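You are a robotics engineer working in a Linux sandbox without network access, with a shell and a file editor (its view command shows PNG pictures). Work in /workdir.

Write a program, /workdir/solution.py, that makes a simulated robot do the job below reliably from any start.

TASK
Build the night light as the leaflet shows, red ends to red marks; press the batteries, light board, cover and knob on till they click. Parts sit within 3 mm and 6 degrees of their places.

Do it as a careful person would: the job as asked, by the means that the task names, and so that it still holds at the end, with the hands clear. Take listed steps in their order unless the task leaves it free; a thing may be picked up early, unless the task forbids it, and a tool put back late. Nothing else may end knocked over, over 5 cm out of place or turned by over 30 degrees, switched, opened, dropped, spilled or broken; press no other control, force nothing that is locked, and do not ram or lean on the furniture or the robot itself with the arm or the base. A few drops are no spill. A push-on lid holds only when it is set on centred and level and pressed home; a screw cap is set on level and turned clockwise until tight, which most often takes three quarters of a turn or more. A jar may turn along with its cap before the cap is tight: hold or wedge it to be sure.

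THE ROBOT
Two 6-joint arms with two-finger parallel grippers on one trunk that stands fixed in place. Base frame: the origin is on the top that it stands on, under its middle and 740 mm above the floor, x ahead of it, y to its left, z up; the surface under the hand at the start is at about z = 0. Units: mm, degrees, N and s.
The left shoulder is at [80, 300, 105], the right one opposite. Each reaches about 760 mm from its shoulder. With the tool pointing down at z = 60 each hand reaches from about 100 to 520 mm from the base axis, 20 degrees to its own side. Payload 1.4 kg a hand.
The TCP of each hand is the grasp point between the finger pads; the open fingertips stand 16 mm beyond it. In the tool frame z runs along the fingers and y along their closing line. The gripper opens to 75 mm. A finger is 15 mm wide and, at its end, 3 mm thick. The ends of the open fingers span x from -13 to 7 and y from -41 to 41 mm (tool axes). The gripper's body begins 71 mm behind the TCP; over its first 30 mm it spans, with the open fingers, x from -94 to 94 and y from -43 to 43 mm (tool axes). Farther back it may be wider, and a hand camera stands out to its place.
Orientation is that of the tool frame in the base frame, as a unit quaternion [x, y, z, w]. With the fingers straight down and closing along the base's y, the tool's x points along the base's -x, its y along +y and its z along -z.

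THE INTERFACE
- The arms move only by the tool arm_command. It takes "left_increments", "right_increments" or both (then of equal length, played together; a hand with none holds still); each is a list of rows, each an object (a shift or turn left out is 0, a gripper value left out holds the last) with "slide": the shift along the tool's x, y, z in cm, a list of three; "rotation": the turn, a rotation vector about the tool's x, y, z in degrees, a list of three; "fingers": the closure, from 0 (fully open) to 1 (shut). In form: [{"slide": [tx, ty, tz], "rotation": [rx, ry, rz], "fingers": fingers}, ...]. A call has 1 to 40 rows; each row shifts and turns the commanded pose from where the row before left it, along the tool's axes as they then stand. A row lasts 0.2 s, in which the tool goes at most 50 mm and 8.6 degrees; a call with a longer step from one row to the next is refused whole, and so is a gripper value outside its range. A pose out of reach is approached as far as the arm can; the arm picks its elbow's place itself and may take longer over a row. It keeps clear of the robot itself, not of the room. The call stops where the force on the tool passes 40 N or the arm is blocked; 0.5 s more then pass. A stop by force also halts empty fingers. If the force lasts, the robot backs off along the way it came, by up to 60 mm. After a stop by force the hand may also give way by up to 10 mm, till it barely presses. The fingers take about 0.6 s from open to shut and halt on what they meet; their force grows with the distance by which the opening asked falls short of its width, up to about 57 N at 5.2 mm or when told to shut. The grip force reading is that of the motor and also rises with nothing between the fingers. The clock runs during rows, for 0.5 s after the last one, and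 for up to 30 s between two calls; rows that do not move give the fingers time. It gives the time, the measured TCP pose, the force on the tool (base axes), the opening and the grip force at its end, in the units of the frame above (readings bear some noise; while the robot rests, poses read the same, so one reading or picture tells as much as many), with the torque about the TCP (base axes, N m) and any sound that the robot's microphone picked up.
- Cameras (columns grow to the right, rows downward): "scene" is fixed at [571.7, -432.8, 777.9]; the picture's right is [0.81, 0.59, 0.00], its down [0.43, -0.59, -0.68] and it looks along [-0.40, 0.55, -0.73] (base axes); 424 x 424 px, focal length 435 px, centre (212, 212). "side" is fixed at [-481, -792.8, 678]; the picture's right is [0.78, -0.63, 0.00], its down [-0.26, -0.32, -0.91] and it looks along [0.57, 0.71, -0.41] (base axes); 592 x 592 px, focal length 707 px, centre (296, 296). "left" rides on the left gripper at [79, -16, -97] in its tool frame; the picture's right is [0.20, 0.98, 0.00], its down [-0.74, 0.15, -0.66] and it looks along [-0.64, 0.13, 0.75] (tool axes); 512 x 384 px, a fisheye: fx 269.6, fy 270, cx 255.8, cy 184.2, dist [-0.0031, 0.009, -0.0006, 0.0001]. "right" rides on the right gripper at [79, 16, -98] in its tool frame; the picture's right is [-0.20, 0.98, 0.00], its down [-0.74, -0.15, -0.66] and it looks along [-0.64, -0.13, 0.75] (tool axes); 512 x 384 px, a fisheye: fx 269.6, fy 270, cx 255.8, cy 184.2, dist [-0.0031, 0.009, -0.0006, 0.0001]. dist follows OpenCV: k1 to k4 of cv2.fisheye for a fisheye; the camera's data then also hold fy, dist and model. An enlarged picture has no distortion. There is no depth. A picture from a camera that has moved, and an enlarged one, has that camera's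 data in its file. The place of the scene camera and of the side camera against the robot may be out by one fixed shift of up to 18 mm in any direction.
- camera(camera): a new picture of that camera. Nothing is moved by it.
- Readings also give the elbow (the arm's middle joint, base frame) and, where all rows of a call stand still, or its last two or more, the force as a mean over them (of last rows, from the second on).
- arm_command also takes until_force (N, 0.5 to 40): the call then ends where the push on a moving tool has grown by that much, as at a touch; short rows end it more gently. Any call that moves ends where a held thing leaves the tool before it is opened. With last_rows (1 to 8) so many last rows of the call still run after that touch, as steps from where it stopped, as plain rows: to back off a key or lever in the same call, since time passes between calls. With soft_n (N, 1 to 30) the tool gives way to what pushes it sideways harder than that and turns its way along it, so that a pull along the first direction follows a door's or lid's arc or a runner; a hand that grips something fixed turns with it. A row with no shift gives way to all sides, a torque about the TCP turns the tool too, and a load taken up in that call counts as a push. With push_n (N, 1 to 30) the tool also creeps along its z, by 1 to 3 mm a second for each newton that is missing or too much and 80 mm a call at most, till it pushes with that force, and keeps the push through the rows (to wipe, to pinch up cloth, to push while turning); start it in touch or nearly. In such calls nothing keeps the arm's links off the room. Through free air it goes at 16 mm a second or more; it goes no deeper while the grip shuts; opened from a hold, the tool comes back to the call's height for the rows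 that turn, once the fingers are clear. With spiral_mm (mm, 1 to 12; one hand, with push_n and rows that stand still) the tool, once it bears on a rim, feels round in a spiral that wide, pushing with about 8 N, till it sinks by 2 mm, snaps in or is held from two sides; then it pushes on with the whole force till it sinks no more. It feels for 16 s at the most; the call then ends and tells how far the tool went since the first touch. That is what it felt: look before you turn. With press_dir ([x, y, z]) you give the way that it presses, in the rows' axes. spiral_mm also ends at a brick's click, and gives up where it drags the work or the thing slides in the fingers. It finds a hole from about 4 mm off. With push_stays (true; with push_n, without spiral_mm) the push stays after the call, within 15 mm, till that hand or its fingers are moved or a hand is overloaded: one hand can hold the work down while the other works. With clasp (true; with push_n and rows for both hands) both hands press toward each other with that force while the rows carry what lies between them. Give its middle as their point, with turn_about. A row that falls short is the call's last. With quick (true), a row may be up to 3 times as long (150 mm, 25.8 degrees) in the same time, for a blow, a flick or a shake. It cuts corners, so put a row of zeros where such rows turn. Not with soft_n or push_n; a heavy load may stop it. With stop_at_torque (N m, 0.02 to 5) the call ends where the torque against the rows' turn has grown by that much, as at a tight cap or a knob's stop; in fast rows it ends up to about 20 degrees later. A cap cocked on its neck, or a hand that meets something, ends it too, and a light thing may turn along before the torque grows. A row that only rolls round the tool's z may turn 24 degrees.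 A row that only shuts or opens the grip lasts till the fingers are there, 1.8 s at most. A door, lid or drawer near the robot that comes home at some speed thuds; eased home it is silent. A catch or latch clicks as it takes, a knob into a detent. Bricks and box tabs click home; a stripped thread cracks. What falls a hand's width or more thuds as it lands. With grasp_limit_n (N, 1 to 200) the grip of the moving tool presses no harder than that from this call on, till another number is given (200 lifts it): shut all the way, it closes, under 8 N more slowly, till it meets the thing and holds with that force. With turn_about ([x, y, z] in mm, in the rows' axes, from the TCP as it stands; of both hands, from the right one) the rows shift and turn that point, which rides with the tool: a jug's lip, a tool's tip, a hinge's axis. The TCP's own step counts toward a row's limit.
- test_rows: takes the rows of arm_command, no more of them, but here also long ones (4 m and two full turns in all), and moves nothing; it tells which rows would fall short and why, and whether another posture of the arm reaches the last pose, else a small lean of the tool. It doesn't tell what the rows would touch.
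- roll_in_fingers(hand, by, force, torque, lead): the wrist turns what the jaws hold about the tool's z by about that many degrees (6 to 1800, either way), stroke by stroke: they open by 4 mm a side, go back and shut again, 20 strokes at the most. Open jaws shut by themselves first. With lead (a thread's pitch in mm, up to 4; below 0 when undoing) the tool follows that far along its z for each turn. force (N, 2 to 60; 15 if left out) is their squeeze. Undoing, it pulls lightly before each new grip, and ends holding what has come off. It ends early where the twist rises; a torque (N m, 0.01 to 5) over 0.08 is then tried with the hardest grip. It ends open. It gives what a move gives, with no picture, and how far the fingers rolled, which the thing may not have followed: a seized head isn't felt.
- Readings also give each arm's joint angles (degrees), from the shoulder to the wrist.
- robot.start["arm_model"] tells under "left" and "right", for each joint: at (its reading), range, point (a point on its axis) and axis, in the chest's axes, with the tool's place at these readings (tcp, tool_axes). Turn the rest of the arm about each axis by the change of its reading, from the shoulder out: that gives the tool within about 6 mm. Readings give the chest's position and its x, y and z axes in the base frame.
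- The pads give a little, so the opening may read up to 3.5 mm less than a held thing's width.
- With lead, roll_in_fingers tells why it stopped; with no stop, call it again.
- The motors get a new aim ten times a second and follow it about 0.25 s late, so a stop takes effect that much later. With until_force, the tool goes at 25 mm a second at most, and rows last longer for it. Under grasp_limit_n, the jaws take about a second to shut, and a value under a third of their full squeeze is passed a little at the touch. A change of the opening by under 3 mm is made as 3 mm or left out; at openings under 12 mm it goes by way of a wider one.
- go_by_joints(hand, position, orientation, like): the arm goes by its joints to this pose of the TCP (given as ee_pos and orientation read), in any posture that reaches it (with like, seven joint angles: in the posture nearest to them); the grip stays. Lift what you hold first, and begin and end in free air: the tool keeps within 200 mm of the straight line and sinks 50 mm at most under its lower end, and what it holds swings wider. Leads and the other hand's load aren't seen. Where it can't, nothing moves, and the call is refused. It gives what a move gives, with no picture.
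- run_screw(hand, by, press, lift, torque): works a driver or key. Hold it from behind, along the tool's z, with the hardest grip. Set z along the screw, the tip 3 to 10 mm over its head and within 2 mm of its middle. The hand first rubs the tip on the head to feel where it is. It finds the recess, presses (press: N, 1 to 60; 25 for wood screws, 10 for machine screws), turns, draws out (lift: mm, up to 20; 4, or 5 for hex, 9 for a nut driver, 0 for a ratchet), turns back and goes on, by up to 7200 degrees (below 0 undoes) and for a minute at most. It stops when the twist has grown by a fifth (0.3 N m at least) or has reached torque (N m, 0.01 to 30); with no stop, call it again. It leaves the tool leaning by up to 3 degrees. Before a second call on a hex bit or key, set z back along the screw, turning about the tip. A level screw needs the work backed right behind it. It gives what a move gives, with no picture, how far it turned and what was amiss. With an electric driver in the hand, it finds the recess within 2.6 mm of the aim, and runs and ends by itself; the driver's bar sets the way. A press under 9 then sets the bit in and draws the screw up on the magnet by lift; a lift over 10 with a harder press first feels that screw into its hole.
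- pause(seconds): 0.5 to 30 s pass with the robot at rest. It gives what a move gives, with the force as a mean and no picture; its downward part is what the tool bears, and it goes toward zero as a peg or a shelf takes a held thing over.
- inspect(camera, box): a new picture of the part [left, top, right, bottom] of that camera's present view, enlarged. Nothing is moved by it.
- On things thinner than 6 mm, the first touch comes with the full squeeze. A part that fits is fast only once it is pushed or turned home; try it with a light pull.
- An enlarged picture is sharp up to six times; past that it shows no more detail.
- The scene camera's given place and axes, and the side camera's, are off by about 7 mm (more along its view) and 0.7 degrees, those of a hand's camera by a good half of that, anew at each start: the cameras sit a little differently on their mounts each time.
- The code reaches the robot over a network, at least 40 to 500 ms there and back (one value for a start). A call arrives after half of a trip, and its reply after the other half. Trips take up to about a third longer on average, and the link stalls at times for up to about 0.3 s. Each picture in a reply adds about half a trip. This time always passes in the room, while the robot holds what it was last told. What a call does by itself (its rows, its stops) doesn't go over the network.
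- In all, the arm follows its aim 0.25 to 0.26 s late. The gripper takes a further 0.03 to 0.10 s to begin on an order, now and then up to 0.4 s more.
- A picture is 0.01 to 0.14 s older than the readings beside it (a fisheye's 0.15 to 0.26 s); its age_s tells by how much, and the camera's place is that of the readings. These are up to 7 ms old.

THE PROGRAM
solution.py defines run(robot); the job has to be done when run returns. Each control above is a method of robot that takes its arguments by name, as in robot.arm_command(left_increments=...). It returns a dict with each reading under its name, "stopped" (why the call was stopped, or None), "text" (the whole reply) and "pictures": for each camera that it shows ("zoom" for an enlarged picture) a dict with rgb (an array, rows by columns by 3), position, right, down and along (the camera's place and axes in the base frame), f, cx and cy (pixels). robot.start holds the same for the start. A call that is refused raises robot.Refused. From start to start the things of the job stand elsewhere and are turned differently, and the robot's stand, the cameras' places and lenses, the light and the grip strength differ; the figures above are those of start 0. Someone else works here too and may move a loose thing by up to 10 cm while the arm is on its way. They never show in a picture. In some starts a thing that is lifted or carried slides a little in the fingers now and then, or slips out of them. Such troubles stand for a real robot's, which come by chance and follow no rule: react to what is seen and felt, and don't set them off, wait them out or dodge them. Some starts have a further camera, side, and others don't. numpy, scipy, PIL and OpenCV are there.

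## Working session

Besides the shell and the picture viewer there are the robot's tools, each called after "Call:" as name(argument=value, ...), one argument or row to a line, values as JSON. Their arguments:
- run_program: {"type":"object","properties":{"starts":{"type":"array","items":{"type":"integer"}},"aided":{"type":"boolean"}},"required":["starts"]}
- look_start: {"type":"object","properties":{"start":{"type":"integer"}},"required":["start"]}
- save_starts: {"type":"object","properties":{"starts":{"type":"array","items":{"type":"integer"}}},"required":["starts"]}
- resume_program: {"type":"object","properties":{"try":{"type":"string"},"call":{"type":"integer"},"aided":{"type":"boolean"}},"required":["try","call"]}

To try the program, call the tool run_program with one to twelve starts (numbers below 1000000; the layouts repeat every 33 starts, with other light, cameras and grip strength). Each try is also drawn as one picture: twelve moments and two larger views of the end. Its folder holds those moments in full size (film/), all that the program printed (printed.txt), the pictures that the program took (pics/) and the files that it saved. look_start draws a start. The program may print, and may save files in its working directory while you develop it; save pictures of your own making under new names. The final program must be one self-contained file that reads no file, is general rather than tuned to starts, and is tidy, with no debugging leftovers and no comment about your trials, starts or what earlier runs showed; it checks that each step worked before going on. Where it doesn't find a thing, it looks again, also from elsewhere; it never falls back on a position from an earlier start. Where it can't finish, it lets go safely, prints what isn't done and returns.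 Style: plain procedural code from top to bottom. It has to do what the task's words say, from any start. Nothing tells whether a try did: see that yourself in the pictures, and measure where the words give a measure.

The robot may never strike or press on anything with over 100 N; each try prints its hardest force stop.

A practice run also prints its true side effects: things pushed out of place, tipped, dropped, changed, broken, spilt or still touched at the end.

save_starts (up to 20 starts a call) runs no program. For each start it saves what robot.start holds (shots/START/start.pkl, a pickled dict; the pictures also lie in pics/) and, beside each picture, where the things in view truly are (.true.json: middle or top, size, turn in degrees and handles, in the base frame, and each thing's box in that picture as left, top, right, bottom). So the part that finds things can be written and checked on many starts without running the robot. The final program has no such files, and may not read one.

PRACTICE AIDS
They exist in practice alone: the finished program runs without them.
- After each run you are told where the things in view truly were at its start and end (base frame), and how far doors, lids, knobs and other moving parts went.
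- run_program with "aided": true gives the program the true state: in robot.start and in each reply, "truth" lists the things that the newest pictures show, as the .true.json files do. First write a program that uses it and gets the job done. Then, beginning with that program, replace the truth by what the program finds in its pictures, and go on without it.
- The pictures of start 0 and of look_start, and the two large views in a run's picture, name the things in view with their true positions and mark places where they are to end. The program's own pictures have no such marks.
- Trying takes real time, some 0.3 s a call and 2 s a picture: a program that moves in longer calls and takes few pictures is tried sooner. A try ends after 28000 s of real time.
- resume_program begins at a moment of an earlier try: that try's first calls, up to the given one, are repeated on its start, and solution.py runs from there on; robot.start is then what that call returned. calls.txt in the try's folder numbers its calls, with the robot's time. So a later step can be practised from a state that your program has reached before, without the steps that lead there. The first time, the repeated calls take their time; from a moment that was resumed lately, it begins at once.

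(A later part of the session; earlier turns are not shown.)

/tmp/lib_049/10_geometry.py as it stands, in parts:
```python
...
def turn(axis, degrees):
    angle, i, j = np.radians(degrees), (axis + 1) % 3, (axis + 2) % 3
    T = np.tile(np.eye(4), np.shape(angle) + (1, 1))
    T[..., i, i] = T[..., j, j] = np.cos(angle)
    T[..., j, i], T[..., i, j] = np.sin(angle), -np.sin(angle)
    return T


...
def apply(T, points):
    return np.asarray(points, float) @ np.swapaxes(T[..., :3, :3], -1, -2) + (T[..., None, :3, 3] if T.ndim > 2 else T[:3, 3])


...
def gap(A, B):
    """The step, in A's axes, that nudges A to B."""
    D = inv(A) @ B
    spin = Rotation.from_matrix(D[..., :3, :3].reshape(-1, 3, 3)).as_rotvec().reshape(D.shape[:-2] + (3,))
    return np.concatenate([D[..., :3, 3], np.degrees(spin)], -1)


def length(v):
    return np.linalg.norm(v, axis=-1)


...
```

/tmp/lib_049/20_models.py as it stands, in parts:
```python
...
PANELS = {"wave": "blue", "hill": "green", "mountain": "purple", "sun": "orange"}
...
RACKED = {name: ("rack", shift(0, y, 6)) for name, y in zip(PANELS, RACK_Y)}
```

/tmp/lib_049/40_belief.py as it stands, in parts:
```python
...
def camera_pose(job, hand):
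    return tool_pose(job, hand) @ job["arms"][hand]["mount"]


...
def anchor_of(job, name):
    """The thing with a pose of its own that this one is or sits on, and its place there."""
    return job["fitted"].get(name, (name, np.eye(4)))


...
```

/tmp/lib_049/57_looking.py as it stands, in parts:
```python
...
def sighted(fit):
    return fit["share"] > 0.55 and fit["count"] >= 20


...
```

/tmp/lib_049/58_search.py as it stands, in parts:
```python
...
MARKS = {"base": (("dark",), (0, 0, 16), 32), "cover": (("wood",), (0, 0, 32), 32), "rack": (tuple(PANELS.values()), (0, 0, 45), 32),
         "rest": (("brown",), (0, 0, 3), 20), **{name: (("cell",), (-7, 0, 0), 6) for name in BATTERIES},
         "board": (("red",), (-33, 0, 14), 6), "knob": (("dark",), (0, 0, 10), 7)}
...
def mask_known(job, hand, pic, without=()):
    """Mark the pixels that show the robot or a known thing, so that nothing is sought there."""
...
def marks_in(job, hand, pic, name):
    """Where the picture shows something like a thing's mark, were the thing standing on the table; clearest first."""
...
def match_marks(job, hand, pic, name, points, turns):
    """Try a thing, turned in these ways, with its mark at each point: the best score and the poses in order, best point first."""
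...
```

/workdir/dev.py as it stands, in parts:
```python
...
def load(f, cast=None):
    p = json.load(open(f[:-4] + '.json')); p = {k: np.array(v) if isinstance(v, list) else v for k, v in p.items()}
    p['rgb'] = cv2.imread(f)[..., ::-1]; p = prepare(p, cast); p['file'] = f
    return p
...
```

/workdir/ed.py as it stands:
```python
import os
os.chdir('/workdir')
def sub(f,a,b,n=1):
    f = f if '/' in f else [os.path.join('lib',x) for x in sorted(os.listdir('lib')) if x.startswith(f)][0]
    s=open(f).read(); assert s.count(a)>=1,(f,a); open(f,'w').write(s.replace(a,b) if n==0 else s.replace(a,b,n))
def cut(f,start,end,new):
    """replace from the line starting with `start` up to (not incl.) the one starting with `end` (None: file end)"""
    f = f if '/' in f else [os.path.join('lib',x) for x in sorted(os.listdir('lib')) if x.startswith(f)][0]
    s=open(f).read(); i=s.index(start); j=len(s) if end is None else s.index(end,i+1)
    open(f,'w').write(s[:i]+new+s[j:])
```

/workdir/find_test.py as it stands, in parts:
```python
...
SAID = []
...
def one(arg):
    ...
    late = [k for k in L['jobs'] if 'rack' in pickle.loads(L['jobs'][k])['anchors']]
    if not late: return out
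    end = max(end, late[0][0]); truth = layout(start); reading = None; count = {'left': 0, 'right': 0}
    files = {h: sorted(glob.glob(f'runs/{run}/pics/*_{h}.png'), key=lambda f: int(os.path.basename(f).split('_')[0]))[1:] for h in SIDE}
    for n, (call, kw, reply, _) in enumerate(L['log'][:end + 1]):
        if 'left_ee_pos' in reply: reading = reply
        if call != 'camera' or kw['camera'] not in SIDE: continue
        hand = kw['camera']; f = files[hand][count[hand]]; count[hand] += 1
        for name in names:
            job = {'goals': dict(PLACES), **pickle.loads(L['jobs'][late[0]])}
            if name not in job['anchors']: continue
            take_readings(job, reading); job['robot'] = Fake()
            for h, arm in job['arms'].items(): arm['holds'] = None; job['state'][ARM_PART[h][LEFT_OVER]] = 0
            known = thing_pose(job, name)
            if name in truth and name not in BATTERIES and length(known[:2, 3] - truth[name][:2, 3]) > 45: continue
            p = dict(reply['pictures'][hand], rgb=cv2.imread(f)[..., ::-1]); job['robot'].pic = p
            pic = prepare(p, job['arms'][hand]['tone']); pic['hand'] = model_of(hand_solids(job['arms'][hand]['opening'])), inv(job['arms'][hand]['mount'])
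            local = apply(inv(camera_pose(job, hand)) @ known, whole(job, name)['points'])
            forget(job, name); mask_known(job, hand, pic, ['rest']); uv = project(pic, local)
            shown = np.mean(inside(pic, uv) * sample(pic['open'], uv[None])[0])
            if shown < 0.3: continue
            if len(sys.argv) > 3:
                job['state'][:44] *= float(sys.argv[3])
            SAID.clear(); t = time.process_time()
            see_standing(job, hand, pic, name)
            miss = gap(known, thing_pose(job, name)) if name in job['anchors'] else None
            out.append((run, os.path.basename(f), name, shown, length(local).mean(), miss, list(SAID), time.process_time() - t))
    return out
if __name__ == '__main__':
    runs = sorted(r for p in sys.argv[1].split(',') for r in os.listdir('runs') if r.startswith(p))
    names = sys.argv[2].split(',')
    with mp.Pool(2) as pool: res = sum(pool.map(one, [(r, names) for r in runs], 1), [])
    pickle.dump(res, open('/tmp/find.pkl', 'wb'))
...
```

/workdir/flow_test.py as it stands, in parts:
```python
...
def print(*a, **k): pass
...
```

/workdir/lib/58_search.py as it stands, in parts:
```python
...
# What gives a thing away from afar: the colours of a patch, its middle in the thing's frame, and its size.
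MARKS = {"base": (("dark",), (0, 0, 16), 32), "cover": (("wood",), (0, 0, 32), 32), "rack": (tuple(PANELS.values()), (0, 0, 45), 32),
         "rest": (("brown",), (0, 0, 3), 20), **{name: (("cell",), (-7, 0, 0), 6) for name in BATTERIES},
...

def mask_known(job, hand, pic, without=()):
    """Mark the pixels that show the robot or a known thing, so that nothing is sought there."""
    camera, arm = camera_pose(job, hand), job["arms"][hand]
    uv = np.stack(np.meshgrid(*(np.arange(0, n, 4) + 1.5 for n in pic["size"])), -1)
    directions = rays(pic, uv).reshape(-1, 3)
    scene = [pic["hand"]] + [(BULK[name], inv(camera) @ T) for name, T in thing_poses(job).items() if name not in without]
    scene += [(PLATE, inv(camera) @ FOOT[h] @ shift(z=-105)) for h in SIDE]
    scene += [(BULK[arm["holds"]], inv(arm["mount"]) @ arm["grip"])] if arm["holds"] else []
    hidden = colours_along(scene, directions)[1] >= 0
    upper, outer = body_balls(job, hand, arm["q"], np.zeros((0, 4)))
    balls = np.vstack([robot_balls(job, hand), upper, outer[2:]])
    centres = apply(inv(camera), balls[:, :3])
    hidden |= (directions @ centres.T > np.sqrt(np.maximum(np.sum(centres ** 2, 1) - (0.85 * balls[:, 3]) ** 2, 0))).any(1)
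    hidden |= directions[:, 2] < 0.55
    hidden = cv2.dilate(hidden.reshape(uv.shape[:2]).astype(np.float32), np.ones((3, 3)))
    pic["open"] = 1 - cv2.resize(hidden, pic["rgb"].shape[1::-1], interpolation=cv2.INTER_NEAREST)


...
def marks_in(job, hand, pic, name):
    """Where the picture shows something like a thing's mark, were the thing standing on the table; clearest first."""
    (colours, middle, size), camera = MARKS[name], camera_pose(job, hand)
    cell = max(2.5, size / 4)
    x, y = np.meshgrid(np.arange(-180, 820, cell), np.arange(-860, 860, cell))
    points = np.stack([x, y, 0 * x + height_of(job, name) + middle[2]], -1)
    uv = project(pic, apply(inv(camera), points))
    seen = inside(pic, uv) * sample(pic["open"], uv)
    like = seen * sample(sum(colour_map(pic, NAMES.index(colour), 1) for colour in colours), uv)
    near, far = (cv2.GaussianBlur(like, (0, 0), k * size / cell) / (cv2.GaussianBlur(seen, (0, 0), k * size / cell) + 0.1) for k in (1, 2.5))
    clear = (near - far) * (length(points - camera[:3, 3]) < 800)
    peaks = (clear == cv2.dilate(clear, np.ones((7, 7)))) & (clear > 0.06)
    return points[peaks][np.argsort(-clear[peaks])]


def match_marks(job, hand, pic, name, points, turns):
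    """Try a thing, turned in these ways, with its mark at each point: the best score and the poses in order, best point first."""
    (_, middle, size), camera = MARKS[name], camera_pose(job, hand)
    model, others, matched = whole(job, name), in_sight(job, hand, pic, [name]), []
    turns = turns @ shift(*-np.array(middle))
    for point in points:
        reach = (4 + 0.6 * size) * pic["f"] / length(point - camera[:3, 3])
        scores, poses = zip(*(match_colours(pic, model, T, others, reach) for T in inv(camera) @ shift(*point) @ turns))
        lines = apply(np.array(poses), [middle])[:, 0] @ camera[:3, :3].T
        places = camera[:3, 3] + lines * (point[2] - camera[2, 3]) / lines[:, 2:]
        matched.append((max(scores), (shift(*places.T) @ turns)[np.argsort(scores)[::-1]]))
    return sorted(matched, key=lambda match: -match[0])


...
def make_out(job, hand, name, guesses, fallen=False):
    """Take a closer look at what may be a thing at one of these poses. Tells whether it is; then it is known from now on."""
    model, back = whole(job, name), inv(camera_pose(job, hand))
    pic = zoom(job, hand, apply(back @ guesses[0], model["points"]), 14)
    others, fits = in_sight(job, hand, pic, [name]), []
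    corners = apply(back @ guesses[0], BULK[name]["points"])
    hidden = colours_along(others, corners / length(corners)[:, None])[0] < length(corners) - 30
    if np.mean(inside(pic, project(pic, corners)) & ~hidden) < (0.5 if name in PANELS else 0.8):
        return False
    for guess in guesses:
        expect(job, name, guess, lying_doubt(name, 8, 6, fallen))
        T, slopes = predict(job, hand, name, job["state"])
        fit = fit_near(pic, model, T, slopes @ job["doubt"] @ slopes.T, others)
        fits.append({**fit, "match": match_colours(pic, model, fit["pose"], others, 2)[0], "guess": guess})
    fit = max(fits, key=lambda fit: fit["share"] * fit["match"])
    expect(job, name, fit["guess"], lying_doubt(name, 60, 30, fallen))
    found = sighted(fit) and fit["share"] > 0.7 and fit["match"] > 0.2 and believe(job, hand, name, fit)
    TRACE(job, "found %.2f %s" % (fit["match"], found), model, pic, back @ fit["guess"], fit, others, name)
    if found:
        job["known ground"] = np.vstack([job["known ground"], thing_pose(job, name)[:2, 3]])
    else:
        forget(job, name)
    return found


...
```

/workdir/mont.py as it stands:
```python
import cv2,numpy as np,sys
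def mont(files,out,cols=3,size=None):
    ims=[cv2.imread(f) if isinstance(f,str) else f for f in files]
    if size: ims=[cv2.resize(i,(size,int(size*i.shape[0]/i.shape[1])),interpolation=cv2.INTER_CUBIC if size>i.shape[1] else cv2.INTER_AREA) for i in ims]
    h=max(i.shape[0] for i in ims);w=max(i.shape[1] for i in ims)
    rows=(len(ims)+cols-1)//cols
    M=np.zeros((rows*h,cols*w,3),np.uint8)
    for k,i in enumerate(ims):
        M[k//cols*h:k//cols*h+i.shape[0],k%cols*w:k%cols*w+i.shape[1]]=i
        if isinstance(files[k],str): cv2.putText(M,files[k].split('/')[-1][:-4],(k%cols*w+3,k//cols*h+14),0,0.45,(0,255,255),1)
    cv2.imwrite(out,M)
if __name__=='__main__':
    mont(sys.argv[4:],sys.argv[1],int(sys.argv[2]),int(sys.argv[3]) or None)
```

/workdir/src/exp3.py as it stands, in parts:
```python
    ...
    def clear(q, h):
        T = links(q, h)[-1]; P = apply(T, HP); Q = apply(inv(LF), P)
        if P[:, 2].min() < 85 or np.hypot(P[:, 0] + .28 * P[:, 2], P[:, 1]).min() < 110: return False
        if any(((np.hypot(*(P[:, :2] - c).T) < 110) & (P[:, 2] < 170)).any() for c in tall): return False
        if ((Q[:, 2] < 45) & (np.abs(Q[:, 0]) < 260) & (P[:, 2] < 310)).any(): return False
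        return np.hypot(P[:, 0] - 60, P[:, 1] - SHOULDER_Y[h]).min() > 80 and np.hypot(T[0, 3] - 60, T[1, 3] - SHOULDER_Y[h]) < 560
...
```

```bash
cd /workdir; grep -h "found.*rack" runs/04[139]_*/said.txt runs/038_*/said.txt | awk '{print $5,$6,$9,$11}' | sort | awk '{printf "%s | ", $0} END {print ""}'; for r in runs/04[139]_* runs/038_*; do echo -n "$(grep -m1 -n "True rack" $r/said.txt | sed 's/.*\[\([0-9]*\) [0-9]*s\].*/\1/') "; done; echo; rm -f v/*.png; python mont.py v/a.png 4 500 runs/049_start112/pics/067_right.png runs/049_start113/pics/046_right.png runs/049_start116/pics/060_right.png runs/049_start116/pics/112_left.png runs/043_start103/pics/046_left.png runs/043_start98/pics/041_left.png runs/049_start110/pics/077_left.png runs/049_start112/t023.jpg
```

```text
0.12 False 0.14 26 | 0.17 False 0.11 24 | 0.38 True 0.71 234 | 0.41 True 0.85 201 | 0.42 False 0.66 210 | 0.43 False 0.67 223 | 0.43 True 0.76 215 | 0.44 True 0.74 222 | 0.46 True 0.72 197 | 0.47 True 0.78 243 | 0.48 False 0.13 43 | 0.49 True 0.79 240 | 0.51 False 0.68 232 | 0.52 True 0.80 233 | 0.53 True 0.77 199 | 0.54 True 0.83 271 | 0.57 True 0.88 301 | 0.60 True 0.88 248 | 0.61 True 0.82 358 | 0.61 True 0.90 316 | 0.62 True 0.85 249 | 0.64 True 0.89 375 | 0.65 True 0.84 289 | 0.65 True 0.86 139 | 0.65 True 0.90 352 | 0.65 True 0.92 276 | 0.67 True 0.97 215 | 0.69 True 0.93 357 | 0.70 True 0.88 288 | 0.70 True 0.91 316 | 0.71 True 0.91 325 | 0.71 True 0.92 354 | 0.71 True 0.95 286 | 0.71 True 0.96 366 | 0.72 True 0.91 354 | 0.72 True 0.93 283 | 0.72 True 0.94 278 | 0.72 True 0.96 247 | 0.73 True 0.91 254 | 0.73 True 0.97 233 | 0.73 True 0.97 242 | 0.74 True 0.85 266 | 0.74 True 0.90 334 | 0.74 True 0.93 281 | 0.74 True 0.95 235 | 0.74 True 0.96 394 | 0.74 True 0.98 273 | 0.74 True 0.99 269 |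 0.75 True 0.85 249 | 0.75 True 0.87 320 | 0.75 True 0.94 264 | 0.75 True 0.97 350 | 0.75 True 0.98 240 | 0.75 True 0.99 183 | 0.76 True 0.89 314 | 
30 24 23 28 59 24 28 29 37 33 29 28 34 30 23 36 50 29 35 27 31 34 28 29 30 41 32 22 109 55 23 23 119 29 35 22 36 44 23 30 66 46 42 28 24 23 23 43 
```

View /workdir/v/a.png

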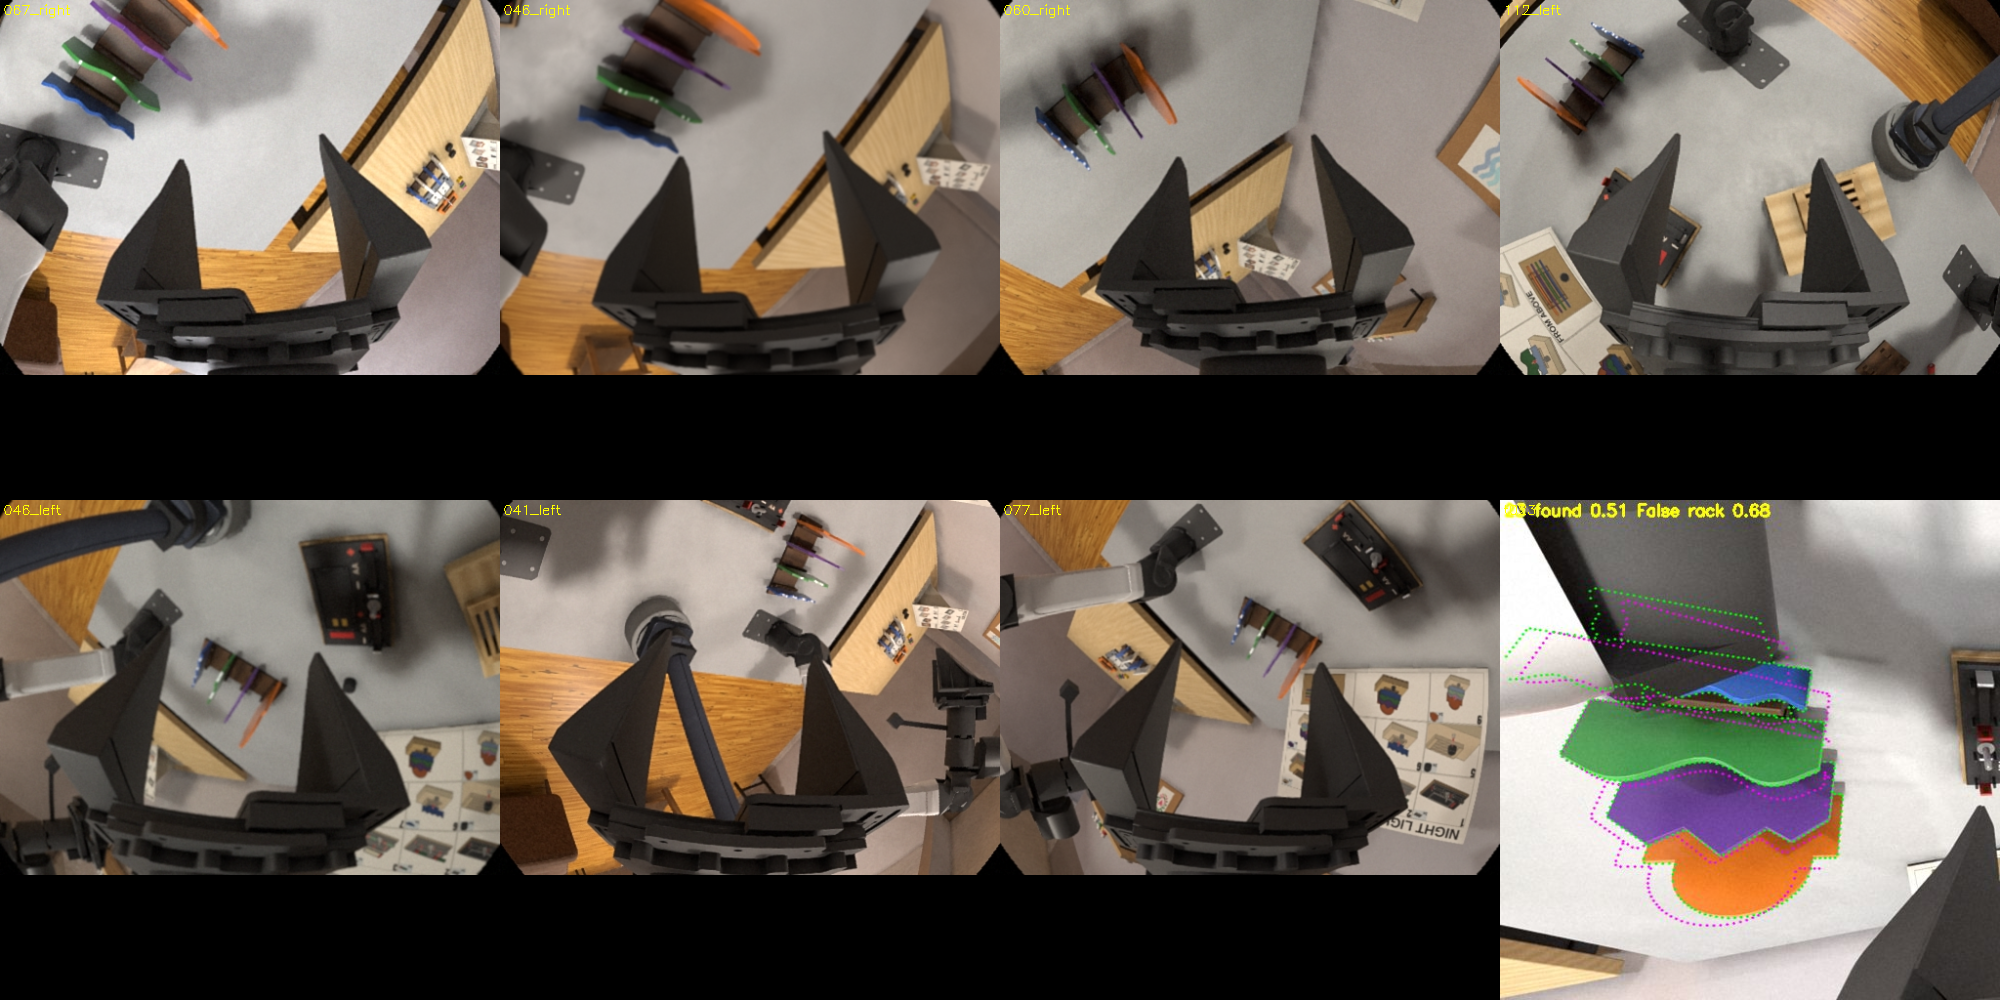

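```bash
cd /workdir; cp -r lib /tmp/lib_c13; python - <<'E'
s=open('find_test.py').read()
s=s.replace("            SAID.clear(); t = time.process_time()\n","""            SAID.clear(); t = time.process_time()
            if os.environ.get('FIRST'):
                hits = []
                for mark in eval(os.environ['FIRST']):
                    MARKS[name] = mark; mask_known(job, hand, pic, ['rest'])
                    ms = match_marks(job, hand, pic, name, marks_in(job, hand, pic, name)[:4], turn(Z, np.arange(0, 360, 15)))[:2]
                    hits.append(any(sc > 0.2 and length(gap(known, P[0])[:2]) < 30 and abs((gap(known, P[0])[5] + 90) % 180 - 90) < 20 for sc, P in ms))
                out.append((shown, hits)); continue
""")
s=s.replace("    for name in names:\n        for lo, hi","""    if os.environ.get('FIRST'):
        for k, mark in enumerate(eval(os.environ['FIRST'])): print(mark, [(sum(h[k] for s, h in res if lo <= s < hi), sum(lo <= s < hi for s, h in res)) for lo, hi in ((0.3, 0.6), (0.6, 0.85), (0.85, 1.01))])
        sys.exit()
    for name in names:\n        for lo, hi""")
open('find_test.py','w').write(s)
E
export OMP_NUM_THREADS=1 OPENBLAS_NUM_THREADS=1
time FIRST='[(("blue","green","purple","orange"),(0,0,45),32),(("purple","green"),(0,5,45),32),(("purple","green","blue"),(0,-10,40),32),(("purple","green","brown"),(0,0,30),32),(("purple","green","blue","brown"),(0,-8,30),32),(("purple","purple","purple","green","green","green"),(0,3,45),32),(("purple","purple","green","green","brown"),(0,0,35),32)]' python find_test.py 049,043 rack 2>&1 | tail -20
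```

```text
(('blue', 'green', 'purple', 'orange'), (0, 0, 45), 32) [(11, np.int64(31)), (8, np.int64(27)), (27, np.int64(73))]
(('purple', 'green'), (0, 5, 45), 32) [(25, np.int64(31)), (25, np.int64(27)), (67, np.int64(73))]
(('purple', 'green', 'blue'), (0, -10, 40), 32) [(23, np.int64(31)), (23, np.int64(27)), (55, np.int64(73))]
(('purple', 'green', 'brown'), (0, 0, 30), 32) [(19, np.int64(31)), (20, np.int64(27)), (55, np.int64(73))]
(('purple', 'green', 'blue', 'brown'), (0, -8, 30), 32) [(15, np.int64(31)), (16, np.int64(27)), (40, np.int64(73))]
(('purple', 'purple', 'purple', 'green', 'green', 'green'), (0, 3, 45), 32) [(26, np.int64(31)), (26, np.int64(27)), (70, np.int64(73))]
(('purple', 'purple', 'green', 'green', 'brown'), (0, 0, 35), 32) [(25, np.int64(31)), (24, np.int64(27)), (65, np.int64(73))]
real	8m26.761s
user	16m13.812s
sys	0m0.886s
```

```bash
cd /workdir; cat lib/70_handling.py
```

```text
# ---------------------------------------------------------------- handling the parts

# How far over its seat a part first meets what it goes onto, and how far over it it rests until it is pressed.
RIM = {**{name: 13 for name in BATTERIES}, "board": 4, "cover": 17, "knob": 12, **{name: 13.5 for name in PANELS}}
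REST = {**{name: 5 for name in BATTERIES}, "board": 2, "cover": 1.5, "knob": 2, **{name: 0 for name in PANELS}}
ASIDES = ((0, 0), (0, 0), (0, 1.3), (0, -1.3), (1.5, 0.7), (-1.5, -0.7))


def ways_in(name):
    """The ways by which a part can come down: poses against its place, and the force with which it bears at each.

    Of a panel's tab one corner goes in first and is drawn to the slot's end, so that the other cannot miss."""
    if name not in PANELS:
        return [(shift(z=(RIM[name] + 2.5, REST[name] - 3)), None)]
    x, z, tilt, sideways, down = np.array([(-6, 21, 6, 0, 0), (-6, 11.5, 6, 0, 0), (0.5, 11, 6, 0, 0.1), (0.5, 11, 6, 0.8, 0.3),
                                           (0.5, 6.5, 2, 0.8, 0.4), (0, -1, 0, 0, 1.5)]).T
    ways = [(shift(way * x, 0, z) @ turn(Y, way * tilt), np.c_[way * sideways, 0 * x, -down]) for way in (1, -1)]
    return ways + [(shift(z=(16.5, 6.5, -1)), np.outer((0, 0.4, 1.5), -UP))]


def joints_for(job, hand, tool):
    return true_joints(arm_errors(job, hand), tool, hand)


def from_arms(T):
    return min(length((foot - T)[:2, 3]) for foot in FOOT.values())


def go(job, hand, tool, opening=None):
    """Travel to a true pose of the tool."""
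    q = joints_for(job, hand, tool)
    if joint_room(q) < 0 or not (park(job, OTHER[hand]) and travel(job, hand, q, opening)):
        raise Setback("the " + hand + " hand found no way")


def look_again(job, hand, name):
    """Look for a thing from elsewhere. If it is not there, it counts as lost."""
    anchor = anchor_of(job, name)[0]
    if not look_at(job, hand, anchor):
        lose(job, anchor)
        raise Setback("the " + anchor + " is not where it was")


def approach(job, hand, name, hover, opening=None):
    """Bring the hand to the pose that hover() gives, and look at the thing from there."""
    go(job, hand, hover(), opening)
    if not observe(job, hand, name):
        look_again(job, hand, name)
        go(job, hand, hover(), opening)
    miss = gap(tool_pose(job, hand), hover())
    if length(miss[:3]) > 12 or length(miss[3:]) > 8:
        raise Setback("the " + name + " has moved")
    if length(miss[:3]) > 4:
        glide(job, hand, hover())
        observe(job, hand, name)


def make_sure(job, hand, name, tool):
    """Look at a thing from afar first, if its place against the hand is known too roughly to go near it."""
    _, slopes = predict(job, hand, name, job["state"], joints_for(job, hand, tool))
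    if np.trace((slopes @ job["doubt"] @ slopes.T)[:3, :3]) > 6 ** 2:
        park(job, OTHER[hand])
        look_again(job, hand, name)


def grasp(job, name, pick):
    """Bring the fingers round a part and shut them on it."""
    hand, grip, anchor = pick["hand"], pick["grip"], anchor_of(job, name)[0]
    arm, opening = job["arms"][hand], min(75, grip["width"] + PLAY["take"] + 2)

    def tool_at(out):
        return shift(*out * pick["out"] + pick["lift"] * UP) @ thing_pose(job, name) @ pick["turn"] @ grip["tool"]

    arm["tried"].append(tool_at(0))
    if name in PANELS and grip["width"] < 10:
        q, room = joints_for(job, hand, np.array([tool_at(0), tool_at(RISE[name])])), surroundings(job, hand, name, parked=True)
        opening += 12 * (clearance(job, hand, q, hand_balls(hand, opening + 18)[:48], room).min() > 0)
    make_sure(job, hand, anchor, tool_at(0))
    approach(job, hand, anchor, lambda: tool_at(RISE[name]), opening)
    if joint_room(joints_for(job, hand, tool_at(0))) < 0:
        raise Setback("the " + name + " is out of this hand's reach")
    glide(job, hand, tool_at(0), 6)
    settle(job, hand, tool_at(0), 1.2, tries=3)
    if length(gap(tool_pose(job, hand), tool_at(0))[:3]) < 4:
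        set_fingers(job, hand, 0)
    SAY(job, 'closed', name, arm["opening"], gap(tool_pose(job, hand), tool_at(0)))
    if not max(grip["width"] - 4, 2) < arm["opening"] < grip["width"] + 5:
        set_fingers(job, hand, opening)
        glide(job, hand, tool_at(RISE[name]), 6)
        lose(job, name)
        raise Setback("the fingers missed the " + name)
    arm.update(holds=name, width=grip["width"], meant=inv(grip["tool"]), fits=grip["fits"], attempts=3 * pick["direct"])
    arm["grip"] = between_pads(inv(tool_pose(job, hand)) @ thing_pose(job, name) @ pick["turn"], arm["meant"])


def touch(job, name, guide, spot):
    """Set the shut fingertips down on a part at the pose that spot() gives, steering by the thing guide. Gives the hand."""
    pick = best_pick(job, name, spot(), dict.fromkeys(SIDE, np.zeros(len(TOUCHES))), TOUCHES)
    hand = pick["hand"]
    SAY(job, '===== touch', name, hand, 'score %.0f' % pick["score"], gap(DOWN, pick["turn"] @ pick["grip"]["tool"])[3:])
    if pick["score"] < UNFIT / 2:
        lose(job, name)
        raise Setback("no hand can get at the " + name)

    def tool_at(height):
        return shift(z=height) @ spot() @ pick["turn"] @ pick["grip"]["tool"]

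    job["arms"][hand]["tried"].append(tool_at(0))
    make_sure(job, hand, guide, tool_at(0))
    approach(job, hand, guide, lambda: tool_at(RISE[name]), 6)
    glide(job, hand, tool_at(10), 5)
    observe(job, hand, guide)
    settle(job, hand, tool_at(10), 1.0, TIPS)
    glide(job, hand, tool_at(-1), 2, free=False)
    return hand


def draw_out(job, name, fit_scores):
    """Drag a flat part, with the fingertips on its top, to where it can be taken better."""
    def corners():
        return apply(thing_pose(job, name), BULK[name]["points"])

    def merit(move):
        T, points = move @ thing_pose(job, name), apply(move, corners())
        q = joints_for(job, hand, shift(*np.outer(move[:3, 3], (0.3, 0.6, 1))) @ tool)
        free = min(outside(room, points).min(), length(points[:, :2]).min() - 55, joint_room(q).min(),
                   clearance(job, hand, q, hand_balls(hand, 6), room).min() + 2)
        return max(best_pick(job, name, T, fit_scores)["score"], -300) - abs(from_arms(T) - 300) / 2 if free > 0 else UNFIT + free

    hand = touch(job, name, name, lambda: shift(*corners().mean(0)[:2], corners()[:, 2].max()))
    room, tool = surroundings(job, hand, name), tool_pose(job, hand)
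    move = max([shift(*turn(Z, heading)[:3, X] * far) for heading in range(0, 360, 30) for far in (45, 85)], key=merit)
    SAY(job, 'drag', move[:2, 3], merit(move))
    glide(job, hand, move @ tool, 4, free=False, bias=yielding(job, hand, -4 * UP, TIPS))
    glide(job, hand, shift(z=RISE[name]) @ tool_pose(job, hand), 5, free=False)
    expect(job, name, move @ thing_pose(job, name), lying_doubt(name, 15, 10))
    confirm(job, hand, name)


def take(job, name):
    """Grasp a part where it lies and lift it. One that lies too far off or too hemmed in for a good grip is first drawn out."""
    T, fit_scores = thing_pose(job, name), rate_place(job, name)
    pick = best_pick(job, name, T, fit_scores)
    SAY(job, '=====', name, pick["hand"], 'score %.0f' % pick["score"], pick["direct"], 'out', pick["grip"]["out"], 'pitch %.0f' % np.degrees(np.arccos(-pick["grip"]["tool"][:3, 2] @ pick["grip"]["out"])))
    KEEP(job, 'pick ' + name)
    job.update(pressed=False, clicked=False)
    heights = apply(T, BULK[name]["points"])[:, 2]
    flat = name not in (*BATTERIES, "knob") and heights.min() < 5 and heights.max() < (8 if name in PANELS else 48)
    if flat and pick["score"] < REGRIP[name] - (30 if from_arms(T) > 440 else 280):
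        draw_out(job, name, fit_scores)
    elif pick["score"] < UNFIT / 2:
        lose(job, name)
        raise Setback("no hand can take the " + name + " as it seems to lie")
    else:
        grasp(job, name, pick)
        forget(job, name)
        glide(job, pick["hand"], shift(z=RISE[name]) @ tool_pose(job, pick["hand"]), 6)
        observe_held(job, pick["hand"])


def release(job, hand, way=UP):
    """Take the load off the part, open the fingers and draw them away."""
    arm = job["arms"][hand]
    glide(job, hand, tool_pose(job, hand), 2, free=False)
    away = shift(*np.outer(way, np.arange(0, RISE[arm["holds"]] + 11, 5.0))) @ tool_pose(job, hand)
    arm["holds"] = None
    set_fingers(job, hand, min(75, max(13, arm["width"] + 8)))
    glide(job, hand, away[max(np.flatnonzero(joint_room(joints_for(job, hand, away)) > 0), default=-3)], 8)


def lay_down(job, hand):
    """Lay the held part on the table, where it can be taken in a better way. It goes down by steps, to feel what may be there."""
    arm = job["arms"][hand]
    name, (T, like) = arm["holds"], choose_halt(job, hand)
    if T is None:
        raise Setback("there is no spot to lay down the " + name)
    SAY(job, 'halt', name, T[:3, 3])

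    def tool_at(height):
        return shift(z=height) @ T @ like @ inv(arm["grip"])

    heights = np.arange(55, 0, -10)
    heights = heights[(heights < RISE[name]) | (joint_room(joints_for(job, hand, tool_at(heights))) > 1)]
    go(job, hand, tool_at(heights[0]))
    observe_held(job, hand)
    for height in heights:
        glide(job, hand, tool_at(height), 5, free=height == heights[0])
        if height_over(job, hand, T) > height + like[2, 3] + 5:
            glide(job, hand, tool_at(heights[0]), 5, free=False)
            for other in job["anchors"].keys() & MARKS.keys():
                confirm(job, hand, other)
            raise Setback("something lies where the " + name + " was to go")
    glide(job, hand, tool_at(-3), 2, free=False)
    release(job, hand)
    expect(job, name, T, lying_doubt(name, 3, 4))
    observe(job, hand, name)


def hand_over(job, giver):
    """Pass the held panel to the other hand."""
    arm, taker = job["arms"][giver], OTHER[giver]
    name, (joints, pick) = arm["holds"], choose_meeting(job, giver)
    if joints is None or not (park(job, taker) and travel(job, giver, joints)):
        raise Setback("the hands found no place to meet")
    SAY(job, '===== handover', name, taker, 'score %.0f' % pick["score"], pick["direct"], 'out', pick["grip"]["out"])
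    observe_held(job, giver)
    expect(job, name, held_pose(job, giver), spread(5, 2))
    try:
        grasp(job, name, pick)
        release(job, giver, -tool_pose(job, giver)[:3, 2])
    finally:
        keeper = giver if arm["holds"] else taker
        expect(job, name, held_pose(job, keeper), spread(5, 2))
        park(job, OTHER[keeper])
        forget(job, name)
    observe_held(job, taker)


def press(job, hand, point):
    """Press down with a point of the tool, harder and harder, till there is a click."""
    arm, job["pressed"] = job["arms"][hand], True
    start = arm["aim"]
    for force in range(6, 42, 5):
        aim = start + yielding(job, hand, -force * UP, point)
        if not send(job, hand, np.vstack([np.linspace(arm["aim"], aim, 5)[1:]] + [aim] * 3)) or job["clicked"] or arm["force"][Z] > 30:
            break
    SAY(job, '  pressed', force, job["clicked"], arm["force"])
    send(job, hand, np.linspace(arm["aim"], start, 9)[1:])


def look_past_cover(job, hand, hover):
    """The cover hides the base below it, so look at the base from either side first."""
    room, balls = surroundings(job, hand, parked=True), arm_balls(job, hand)
    sides = joints_for(job, hand, shift(z=10) @ hover @ shift(y=(105, -105)))
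    sides = sides[(joint_room(sides) > 2) & (clearance(job, hand, sides, balls, room) > 8)]
    park(job, OTHER[hand])
    if not any([travel(job, hand, q) and observe(job, hand, "base") for q in sides]):
        look_again(job, hand, "base")


def height_over(job, hand, seat):
    return (inv(seat) @ held_pose(job, hand))[2, 3]


def poke(job, name):
    """Push a battery that is wedged in its clips home with the fingertips; a grip on it might lift the base."""
    hand = touch(job, name, "base", lambda: place_of(job, name) @ shift(z=6.4))
    press(job, hand, TIPS)
    glide(job, hand, shift(z=RISE[name]) @ tool_pose(job, hand), 5, free=False)
    confirm(job, hand, name)


def push_on(job, hand, seat, steps):
    """Lower the held part to its seat and press it home. Tells whether it clicked; if not, it is lifted off again."""
    arm = job["arms"][hand]
    name = arm["holds"]
    glide(job, hand, seat @ steps[-1] @ inv(arm["grip"]), 2, free=False)
    SAY(job, 'down', name, gap(seat, held_pose(job, hand)), arm["force"])
    if height_over(job, hand, seat) < REST[name] + 3 and not job["clicked"]:
        press(job, hand, arm["grip"][:3, 3])
        if name in BATTERIES and not job["clicked"]:
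            release(job, hand)
            expect(job, name, shift(z=2) @ seat, lying_doubt(name, 4, 3, True))
            loosen(job, "base", 4, 3)
            confirm(job, hand, name)
            confirm(job, hand, "base")
            raise Setback("the " + name + " has not clicked")
    if not job["clicked"]:
        low = tool_pose(job, hand)
        glide(job, hand, shift(z=max(RIM[name] + 4 - height_over(job, hand, seat), 4)) @ low, 3, free=False)
        if job["clicked"]:
            glide(job, hand, low, 2, free=False)
    return job["clicked"]


def slot_in(job, hand, seat, steps, forces):
    """Lower the held panel into its slot, rocking it where it catches. Tells whether it is in; if not, it is lifted off again."""
    arm = job["arms"][hand]
    name, tab = arm["holds"], arm["grip"][:3, 3]
    rocking = [yielding(job, hand, seat[:3, :3] @ (0, across, -1.2), tab) for across in np.repeat((0, 0.5, -0.5, 1, -1, 0), 2)]
    for step, force in zip(steps[1:], forces[1:]):
        goal = shift(z=min(height_over(job, hand, seat) - step[2, 3], 0)) @ seat @ step @ inv(arm["grip"])
        glide(job, hand, goal, 2, free=False, bias=yielding(job, hand, seat[:3, :3] @ force, tab))
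        SAY(job, 'down', name, gap(seat, held_pose(job, hand))[:3], arm["force"])
        if height_over(job, hand, seat) > step[2, 3] + 2.8:
            send(job, hand, arm["aim"] + rocking)
            SAY(job, ' rocked', name, gap(seat, held_pose(job, hand))[:3], arm["force"])
        if height_over(job, hand, seat) > step[2, 3] + 3.5:
            break
    if height_over(job, hand, seat) < 7:
        return True
    glide(job, hand, shift(z=max(RIM[name] + 6 - height_over(job, hand, seat), 5)) @ tool_pose(job, hand), 3, free=False)
    return False


def insert(job, hand, holder, place):
    """Bring the held part to a place on the holder. Tells whether it sits there; then the hand has let go of it.

    A panel may lean on its way in, but it is left upright."""
    arm = job["arms"][hand]
    name, (score, like) = arm["holds"], rate_held(job, hand, thing_pose(job, holder) @ place, "fit")
    if score < UNFIT / 2:
        return False

    def tool_at(offset):
        return thing_pose(job, holder) @ place @ offset @ like @ inv(arm["grip"])

    def merit(steps):
        q = joints_for(job, hand, tool_at(steps))
        free = clearance(job, hand, q, hand_balls(hand, arm["opening"])[30:], surroundings(job, hand))
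        return min(joint_room(q).min(), free.min(), 8) + 2 * (len(steps) > 3) * (joint_room(q).min() > 0)

    hover = shift(z=RISE[name])
    arm["tried"].append(tool_at(np.eye(4)))
    make_sure(job, hand, holder, tool_at(hover))
    if name == "cover":
        look_past_cover(job, hand, tool_at(hover))
        go(job, hand, tool_at(hover))
    else:
        approach(job, hand, holder, lambda: tool_at(hover))
    ways, tried = ways_in(name), np.zeros(3)
    at_end = turn(Z, 180 * (like[X, X] < 0)) if name in PANELS else like
    for aside in ASIDES:
        observe_held(job, hand)
        k = np.argmax([merit(steps) - 1.5 * count for (steps, _), count in zip(ways, tried)])
        steps, forces = shift(*aside) @ ways[k][0], ways[k][1]
        tried[k] += 1
        if joint_room(joints_for(job, hand, tool_at(steps))).min() < -1:
            break
        glide(job, hand, tool_at(steps[0]), 5)
        if name != "cover":
            observe(job, hand, holder)
        settle(job, hand, tool_at(steps[0]), 0.6, arm["grip"][:3, 3])
        SAY(job, 'try', name, holder, aside, k)
        seat, steps = thing_pose(job, holder) @ place, steps @ ([like] * (len(steps) - 1) + [at_end])
        if slot_in(job, hand, seat, steps, forces) if name in PANELS else push_on(job, hand, seat, steps):
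            release(job, hand)
            mark_fitted(job, name, holder, place)
            return True
        loosen(job, holder, 0.7, 0.5)
    glide(job, hand, shift(z=RISE[name] - RIM[name]) @ tool_pose(job, hand), 5)
    return False


def regrip(job, hand):
    """Get out of a grip that does not serve: by way of the table, the rack or the other hand."""
    arm = job["arms"][hand]
    name, arm["attempts"] = arm["holds"], 0
    if name not in PANELS:
        lay_down(job, hand)
        return
    if arm["fits"] and "rack" in job["anchors"]:
        pick = best_pick(job, name, thing_pose(job, "rack") @ RACKED[name][1], rate_place(job, name))
        if pick["direct"] and insert(job, hand, *RACKED[name]):
            return
    hand_over(job, hand)


def let_go(job, hand):
    """Put down what the hand holds: on a free spot or in the rack, else gently on whatever is right below."""
    arm = job["arms"][hand]
    name = arm["holds"]
    try:
        if name not in PANELS and PLACES[name][0] in thing_poses(job):
            lay_down(job, hand)
        elif name in PANELS and arm["fits"] and "rack" in job["anchors"]:
            insert(job, hand, *RACKED[name])
    except Setback as setback:
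        print("While putting down:", setback)
    if arm["holds"]:
        lowest = apply(held_pose(job, hand), MODELS[name]["points"])[:, 2].min()
        glide(job, hand, shift(z=-lowest) @ tool_pose(job, hand), 4, free=False, until_force=8)
        release(job, hand)


def find_lost(job):
    """Search again for whatever has gone missing and is still needed."""
    held = [arm["holds"] for arm in job["arms"].values()]
    holders = [holder for holder, _ in (*job["fitted"].values(), *job["goals"].values())]
    needless = ["rest"] if "rack" in holders else ["rest", "rack"]
    for name in MODELS:
        if name not in (*job["anchors"], *job["fitted"], *held, *needless) and not search(job, [name], job["last seen"].get(name)):
            raise Trouble("the " + name + " was not found")


def confirm(job, hand, name):
    """See that a part is where it is taken to be, if need be from elsewhere. Gives the step from there to where it is seen."""
    fit = observe(job, hand, name)
    for _ in range(3):
        fit = fit or look_at(job, hand, name)
    if not fit:
        lose(job, name)
        raise Setback("the " + name + " is not seen where it was left")
    return fit["miss"]


def carry_on(job, hand):
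    """Fit the part that the hand holds, or, where this grip does not serve for that, change it."""
    arm = job["arms"][hand]
    name, arm["attempts"] = arm["holds"], arm["attempts"] - 1
    if arm["attempts"] >= 0 and insert(job, hand, *job["goals"][name]):
        confirm(job, hand, name)
    else:
        regrip(job, hand)


def fit_part(job, name):
    """Bring a part to its place. After a setback the next step follows from how things then stand."""
    for arm in job["arms"].values():
        arm["tried"] = []
    for _ in range(24):
        try:
            find_lost(job)
            hand = next((hand for hand, arm in job["arms"].items() if arm["holds"]), None)
            if at_place(job, name):
                return
            if hand:
                carry_on(job, hand)
            elif job["clicked"] and lies_at_place(job, name):
                mark_fitted(job, name, *job["goals"][name])
            elif job["pressed"] and name in BATTERIES and lies_at_place(job, name):
                poke(job, name)
            else:
                take(job, name)
        except (Setback, job["robot"].Refused) as setback:
            print("Trying again:", setback)
            SAY(job, 'SETBACK', setback)
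    raise Trouble("the " + name + " could not be fitted")


def panel_amiss(job):
    """Look over the finished lamp. Gives a panel that no longer sits right, or None. One that stays hidden is passed over."""
    hand = nearer_hand(thing_pose(job, "cover"))

    def shows(name):
        return unhidden(job, name, camera_pose(job, hand)[None, :3, 3]) > 0.6

    park(job, OTHER[hand])
    look_at(job, hand, "wave", 260)
    observe(job, hand, "cover")
    for name in PANELS:
        if not shows(name):
            look_at(job, hand, name)
        try:
            lean = confirm(job, hand, name)[3] if shows(name) else 0
            if abs(np.radians(lean)) * panel_top(name, 0) / 2 > 2.6:
                expect(job, name, thing_pose(job, name) @ turn(X, lean), spread(1, 1))
                raise Setback("the " + name + " leans")
        except Setback as setback:
            print("Trying again:", setback)
            return name
    return None


def make_room(job, name):
    """Put the panels behind this one back into the rack, so that the fingers can get at it."""
    for other in list(PANELS)[:list(PANELS).index(name):-1]:
        job["goals"][other] = RACKED[other]
        fit_part(job, other)
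        job["goals"][other] = PLACES[other]
```

```bash
cd /workdir; python - <<'E'
from ed import *
sub('58','''"rack": (tuple(PANELS.values()), (0, 0, 45), 32),''','''"rack": (("brown",), (0, 0, 10), 32),''')
sub('58','''def mask_known(job, hand, pic, without=()):''','''def mark_of(job, name):
    """The rack shows by the panels in it, best by the two in its middle."""
    for panels in (("hill", "mountain"), ("mountain",), ("sun",)):
        if name == "rack" and all(anchor_of(job, panel)[0] == name for panel in panels):
            return [PANELS[panel] for panel in panels], np.mean([apply(RACKED[panel][1], (0, 3, 40)) for panel in panels], 0), 32
    return MARKS[name]


def mask_known(job, hand, pic, without=()):''')
sub('58','''(colours, middle, size), camera = MARKS[name], camera_pose(job, hand)''','''(colours, middle, size), camera = mark_of(job, name), camera_pose(job, hand)''')
sub('58','''(_, middle, size), camera = MARKS[name], camera_pose(job, hand)''','''(_, middle, size), camera = mark_of(job, name), camera_pose(job, hand)''')
sub('58','''found = sighted(fit) and fit["share"] > 0.7 and fit["match"] > 0.2''','''found = sighted(fit) and (fit["share"] > 0.7 or name == "rack") and fit["match"] > 0.2''')
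E
export OMP_NUM_THREADS=1 OPENBLAS_NUM_THREADS=1
python find_test.py 049,043 rack 2>&1 | tail; python - <<'E'
import pickle,numpy as np
np.set_printoptions(precision=1,suppress=True)
res=pickle.load(open('/tmp/find.pkl','rb'))
M=np.array([r[5] for r in res if r[5] is not None]); print(np.abs(M).max(0), M.std(0))
E
```

```text
rack shown 0.3 0.6 n 31 found 4 wrong 0 cpu 1.3
rack shown 0.6 0.85 n 27 found 17 wrong 0 cpu 2.5
rack shown 0.85 1.01 n 73 found 50 wrong 0 cpu 2.8
[20.  20.   0.1  0.2  0.4  3.7] [5.6 6.2 0.  0.1 0.1 0.9]
```

```bash
cd /workdir; python - <<'E'
import glob,re,collections
T=collections.defaultdict(list)
for f in sorted(glob.glob('runs/04[139]_*/said.txt')+glob.glob('runs/038_*/said.txt')+glob.glob('runs/032_*/said.txt')):
    seen=set(); looks=0; last=None
    txt=open(f).read().split('=====')[0]
    calls=open(f.replace('said','calls')).read().split('\n')
    for l in txt.split('\n'):
        m=re.match(r'\[(\d+) .*found [\d.]+ True (.*) share',l)
        if m:
            n=int(m[1]); k=sum('camera' in c and 'inspect' not in c and ('left' in c or 'right' in c) for c in calls[:n+1])
            T[m[2]].append((k,f[5:-9]))
for k,v in T.items(): print(k,len(v),sorted(v)[-6:])
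E
head -30 runs/049_start116/calls.txt | cut -c1-120
```

```text
base 60 [(0, '049_start114'), (0, '049_start115'), (0, '049_start116'), (0, '049_start117'), (0, '049_start118'), (0, '049_start119')]
cover 60 [(0, '049_start114'), (0, '049_start115'), (0, '049_start116'), (0, '049_start117'), (0, '049_start118'), (0, '049_start119')]
first battery 60 [(0, '049_start114'), (0, '049_start115'), (0, '049_start116'), (0, '049_start117'), (0, '049_start118'), (0, '049_start119')]
second battery 60 [(0, '049_start114'), (0, '049_start115'), (0, '049_start116'), (0, '049_start117'), (0, '049_start118'), (0, '049_start119')]
knob 60 [(0, '049_start114'), (0, '049_start115'), (0, '049_start116'), (0, '049_start117'), (0, '049_start118'), (0, '049_start119')]
rack 60 [(0, '049_start114'), (0, '049_start115'), (0, '049_start116'), (0, '049_start117'), (0, '049_start118'), (0, '049_start119')]
board 60 [(0, '049_start114'), (0, '049_start115'), (0, '049_start116'), (0, '049_start117'), (0, '049_start118'), (0, '049_start119')]
rest 50 [(0, '049_start113'), (0, '049_start114'), (0, '049_start115'), (0, '049_start116'), (0, '049_start117'), (0, '049_start119')]
1 2.0 s arm_command
2 5.0 s arm_command
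3 6.4 s arm_command
4 6.4 s inspect
5 7.9 s arm_command
6 7.9 s inspect
7 9.6 s arm_command
8 9.7 s inspect
9 11.9 s arm_command
10 14.3 s arm_command
11 15.7 s arm_command
12 15.7 s inspect
13 17.2 s arm_command
14 17.2 s inspect
15 18.9 s arm_command
16 18.9 s inspect
17 19.1 s camera
18 21.3 s arm_command
19 25.4 s arm_command
20 25.5 s camera
21 26.7 s inspect
22 28.1 s inspect
23 30.0 s inspect
24 30.6 s inspect
25 31.3 s inspect
26 32.1 s inspect
27 35.2 s arm_command
28 38.9 s arm_command
29 39.0 s camera
30 44.6 s arm_command
```

```bash
cd /workdir; cat > looks.py <<'E'
import glob,re,collections,sys
T=collections.defaultdict(list)
for f in sorted(f for p in sys.argv[1].split(',') for f in glob.glob('runs/%s_*/said.txt' % p)):
    txt=open(f).read().split('=====')[0]
    calls=open(f.replace('said','calls')).read().split('\n')
    for l in txt.split('\n'):
        m=re.match(r'\[(\d+) .*found [\d.]+ True (.*) share',l)
        if m:
            n=int(m[1]); k=sum('camera' in c for c in calls[:n])
            T[m[2]].append((k,f[5:-9]))
for k,v in T.items(): print(k,len(v),sorted(v)[-6:])
E
python looks.py 032,038,041,043,049
python - <<'E'
import glob,re
# looks needed after a setback
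out=[]
for f in sorted(f for p in '032,038,041,043,049'.split(',') for f in glob.glob('runs/%s_*/said.txt' % p)):
    calls=open(f.replace('said','calls')).read().split('\n'); a=None
    for l in open(f):
        m=re.match(r'\[(\d+) .*SETBACK (.*)',l)
        if m: a=(int(m[1]),m[2])
        m=re.match(r'\[(\d+) .*found [\d.]+ True (.*) share',l)
        if m and a: out.append((sum('camera' in c for c in calls[a[0]:int(m[1])]),f[5:-9],m[2],a[1])); a=None
print(len(out)); print([o[0] for o in sorted(out)])
for o in sorted(out)[-8:]: print(o)
import collections; print(collections.Counter(o[2] for o in out))
E
```

```text
base 60 [(5, '032_start59'), (5, '038_start77'), (5, '043_start105'), (5, '049_start113'), (6, '043_start103'), (7, '041_start93')]
cover 60 [(5, '041_start88'), (5, '043_start103'), (5, '043_start105'), (6, '038_start77'), (6, '041_start93'), (8, '049_start113')]
first battery 60 [(5, '038_start78'), (5, '043_start103'), (5, '049_start110'), (5, '049_start113'), (6, '043_start105'), (7, '041_start93')]
second battery 60 [(7, '049_start113'), (8, '038_start76'), (8, '041_start93'), (8, '043_start100'), (9, '032_start67'), (9, '049_start110')]
knob 60 [(6, '038_start77'), (6, '041_start94'), (6, '043_start105'), (7, '049_start113'), (14, '032_start68'), (15, '041_start93')]
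rack 60 [(12, '032_start70'), (12, '041_start88'), (12, '043_start104'), (20, '038_start76'), (32, '049_start112'), (39, '049_start116')]
board 60 [(7, '038_start77'), (8, '032_start59'), (8, '038_start75'), (8, '043_start105'), (11, '049_start119'), (12, '043_start103')]
rest 50 [(13, '043_start104'), (14, '041_start88'), (17, '041_start93'), (22, '038_start76'), (23, '049_start116'), (24, '049_start112')]
82
[1, 1, 1, 1, 1, 1, 1, 1, 1, 1, 1, 1, 1, 1, 1, 1, 1, 1, 1, 1, 1, 1, 1, 1, 1, 1, 1, 1, 1, 1, 1, 1, 1, 1, 1, 1, 1, 1, 1, 1, 1, 1, 1, 1, 1, 1, 1, 1, 1, 1, 1, 1, 1, 1, 1, 1, 1, 1, 1, 1, 1, 1, 1, 1, 1, 1, 1, 1, 1, 1, 1, 2, 2, 2, 2, 2, 4, 4, 6, 6, 8, 11]
(2, '041_start92', 'cover', 'the fingers missed the cover')
(2, '049_start112', 'second battery', 'the second battery is not where it was')
(4, '032_start65', 'first battery', 'the first battery is not where it was')
(4, '043_start98', 'second battery', 'the second battery is not where it was')
(6, '032_start61', 'second battery', 'the second battery is not where it was')
(6, '049_start115', 'first battery', 'the first battery is not where it was')
(8, '041_start87', 'mountain', 'the mountain slipped out of the fingers')
(11, '041_start91', 'first battery', 'the first battery is not where it was')
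Counter({'second battery': 29, 'board': 24, 'first battery': 11, 'knob': 7, 'cover': 6, 'hill': 3, 'mountain': 1, 'rack': 1})
```

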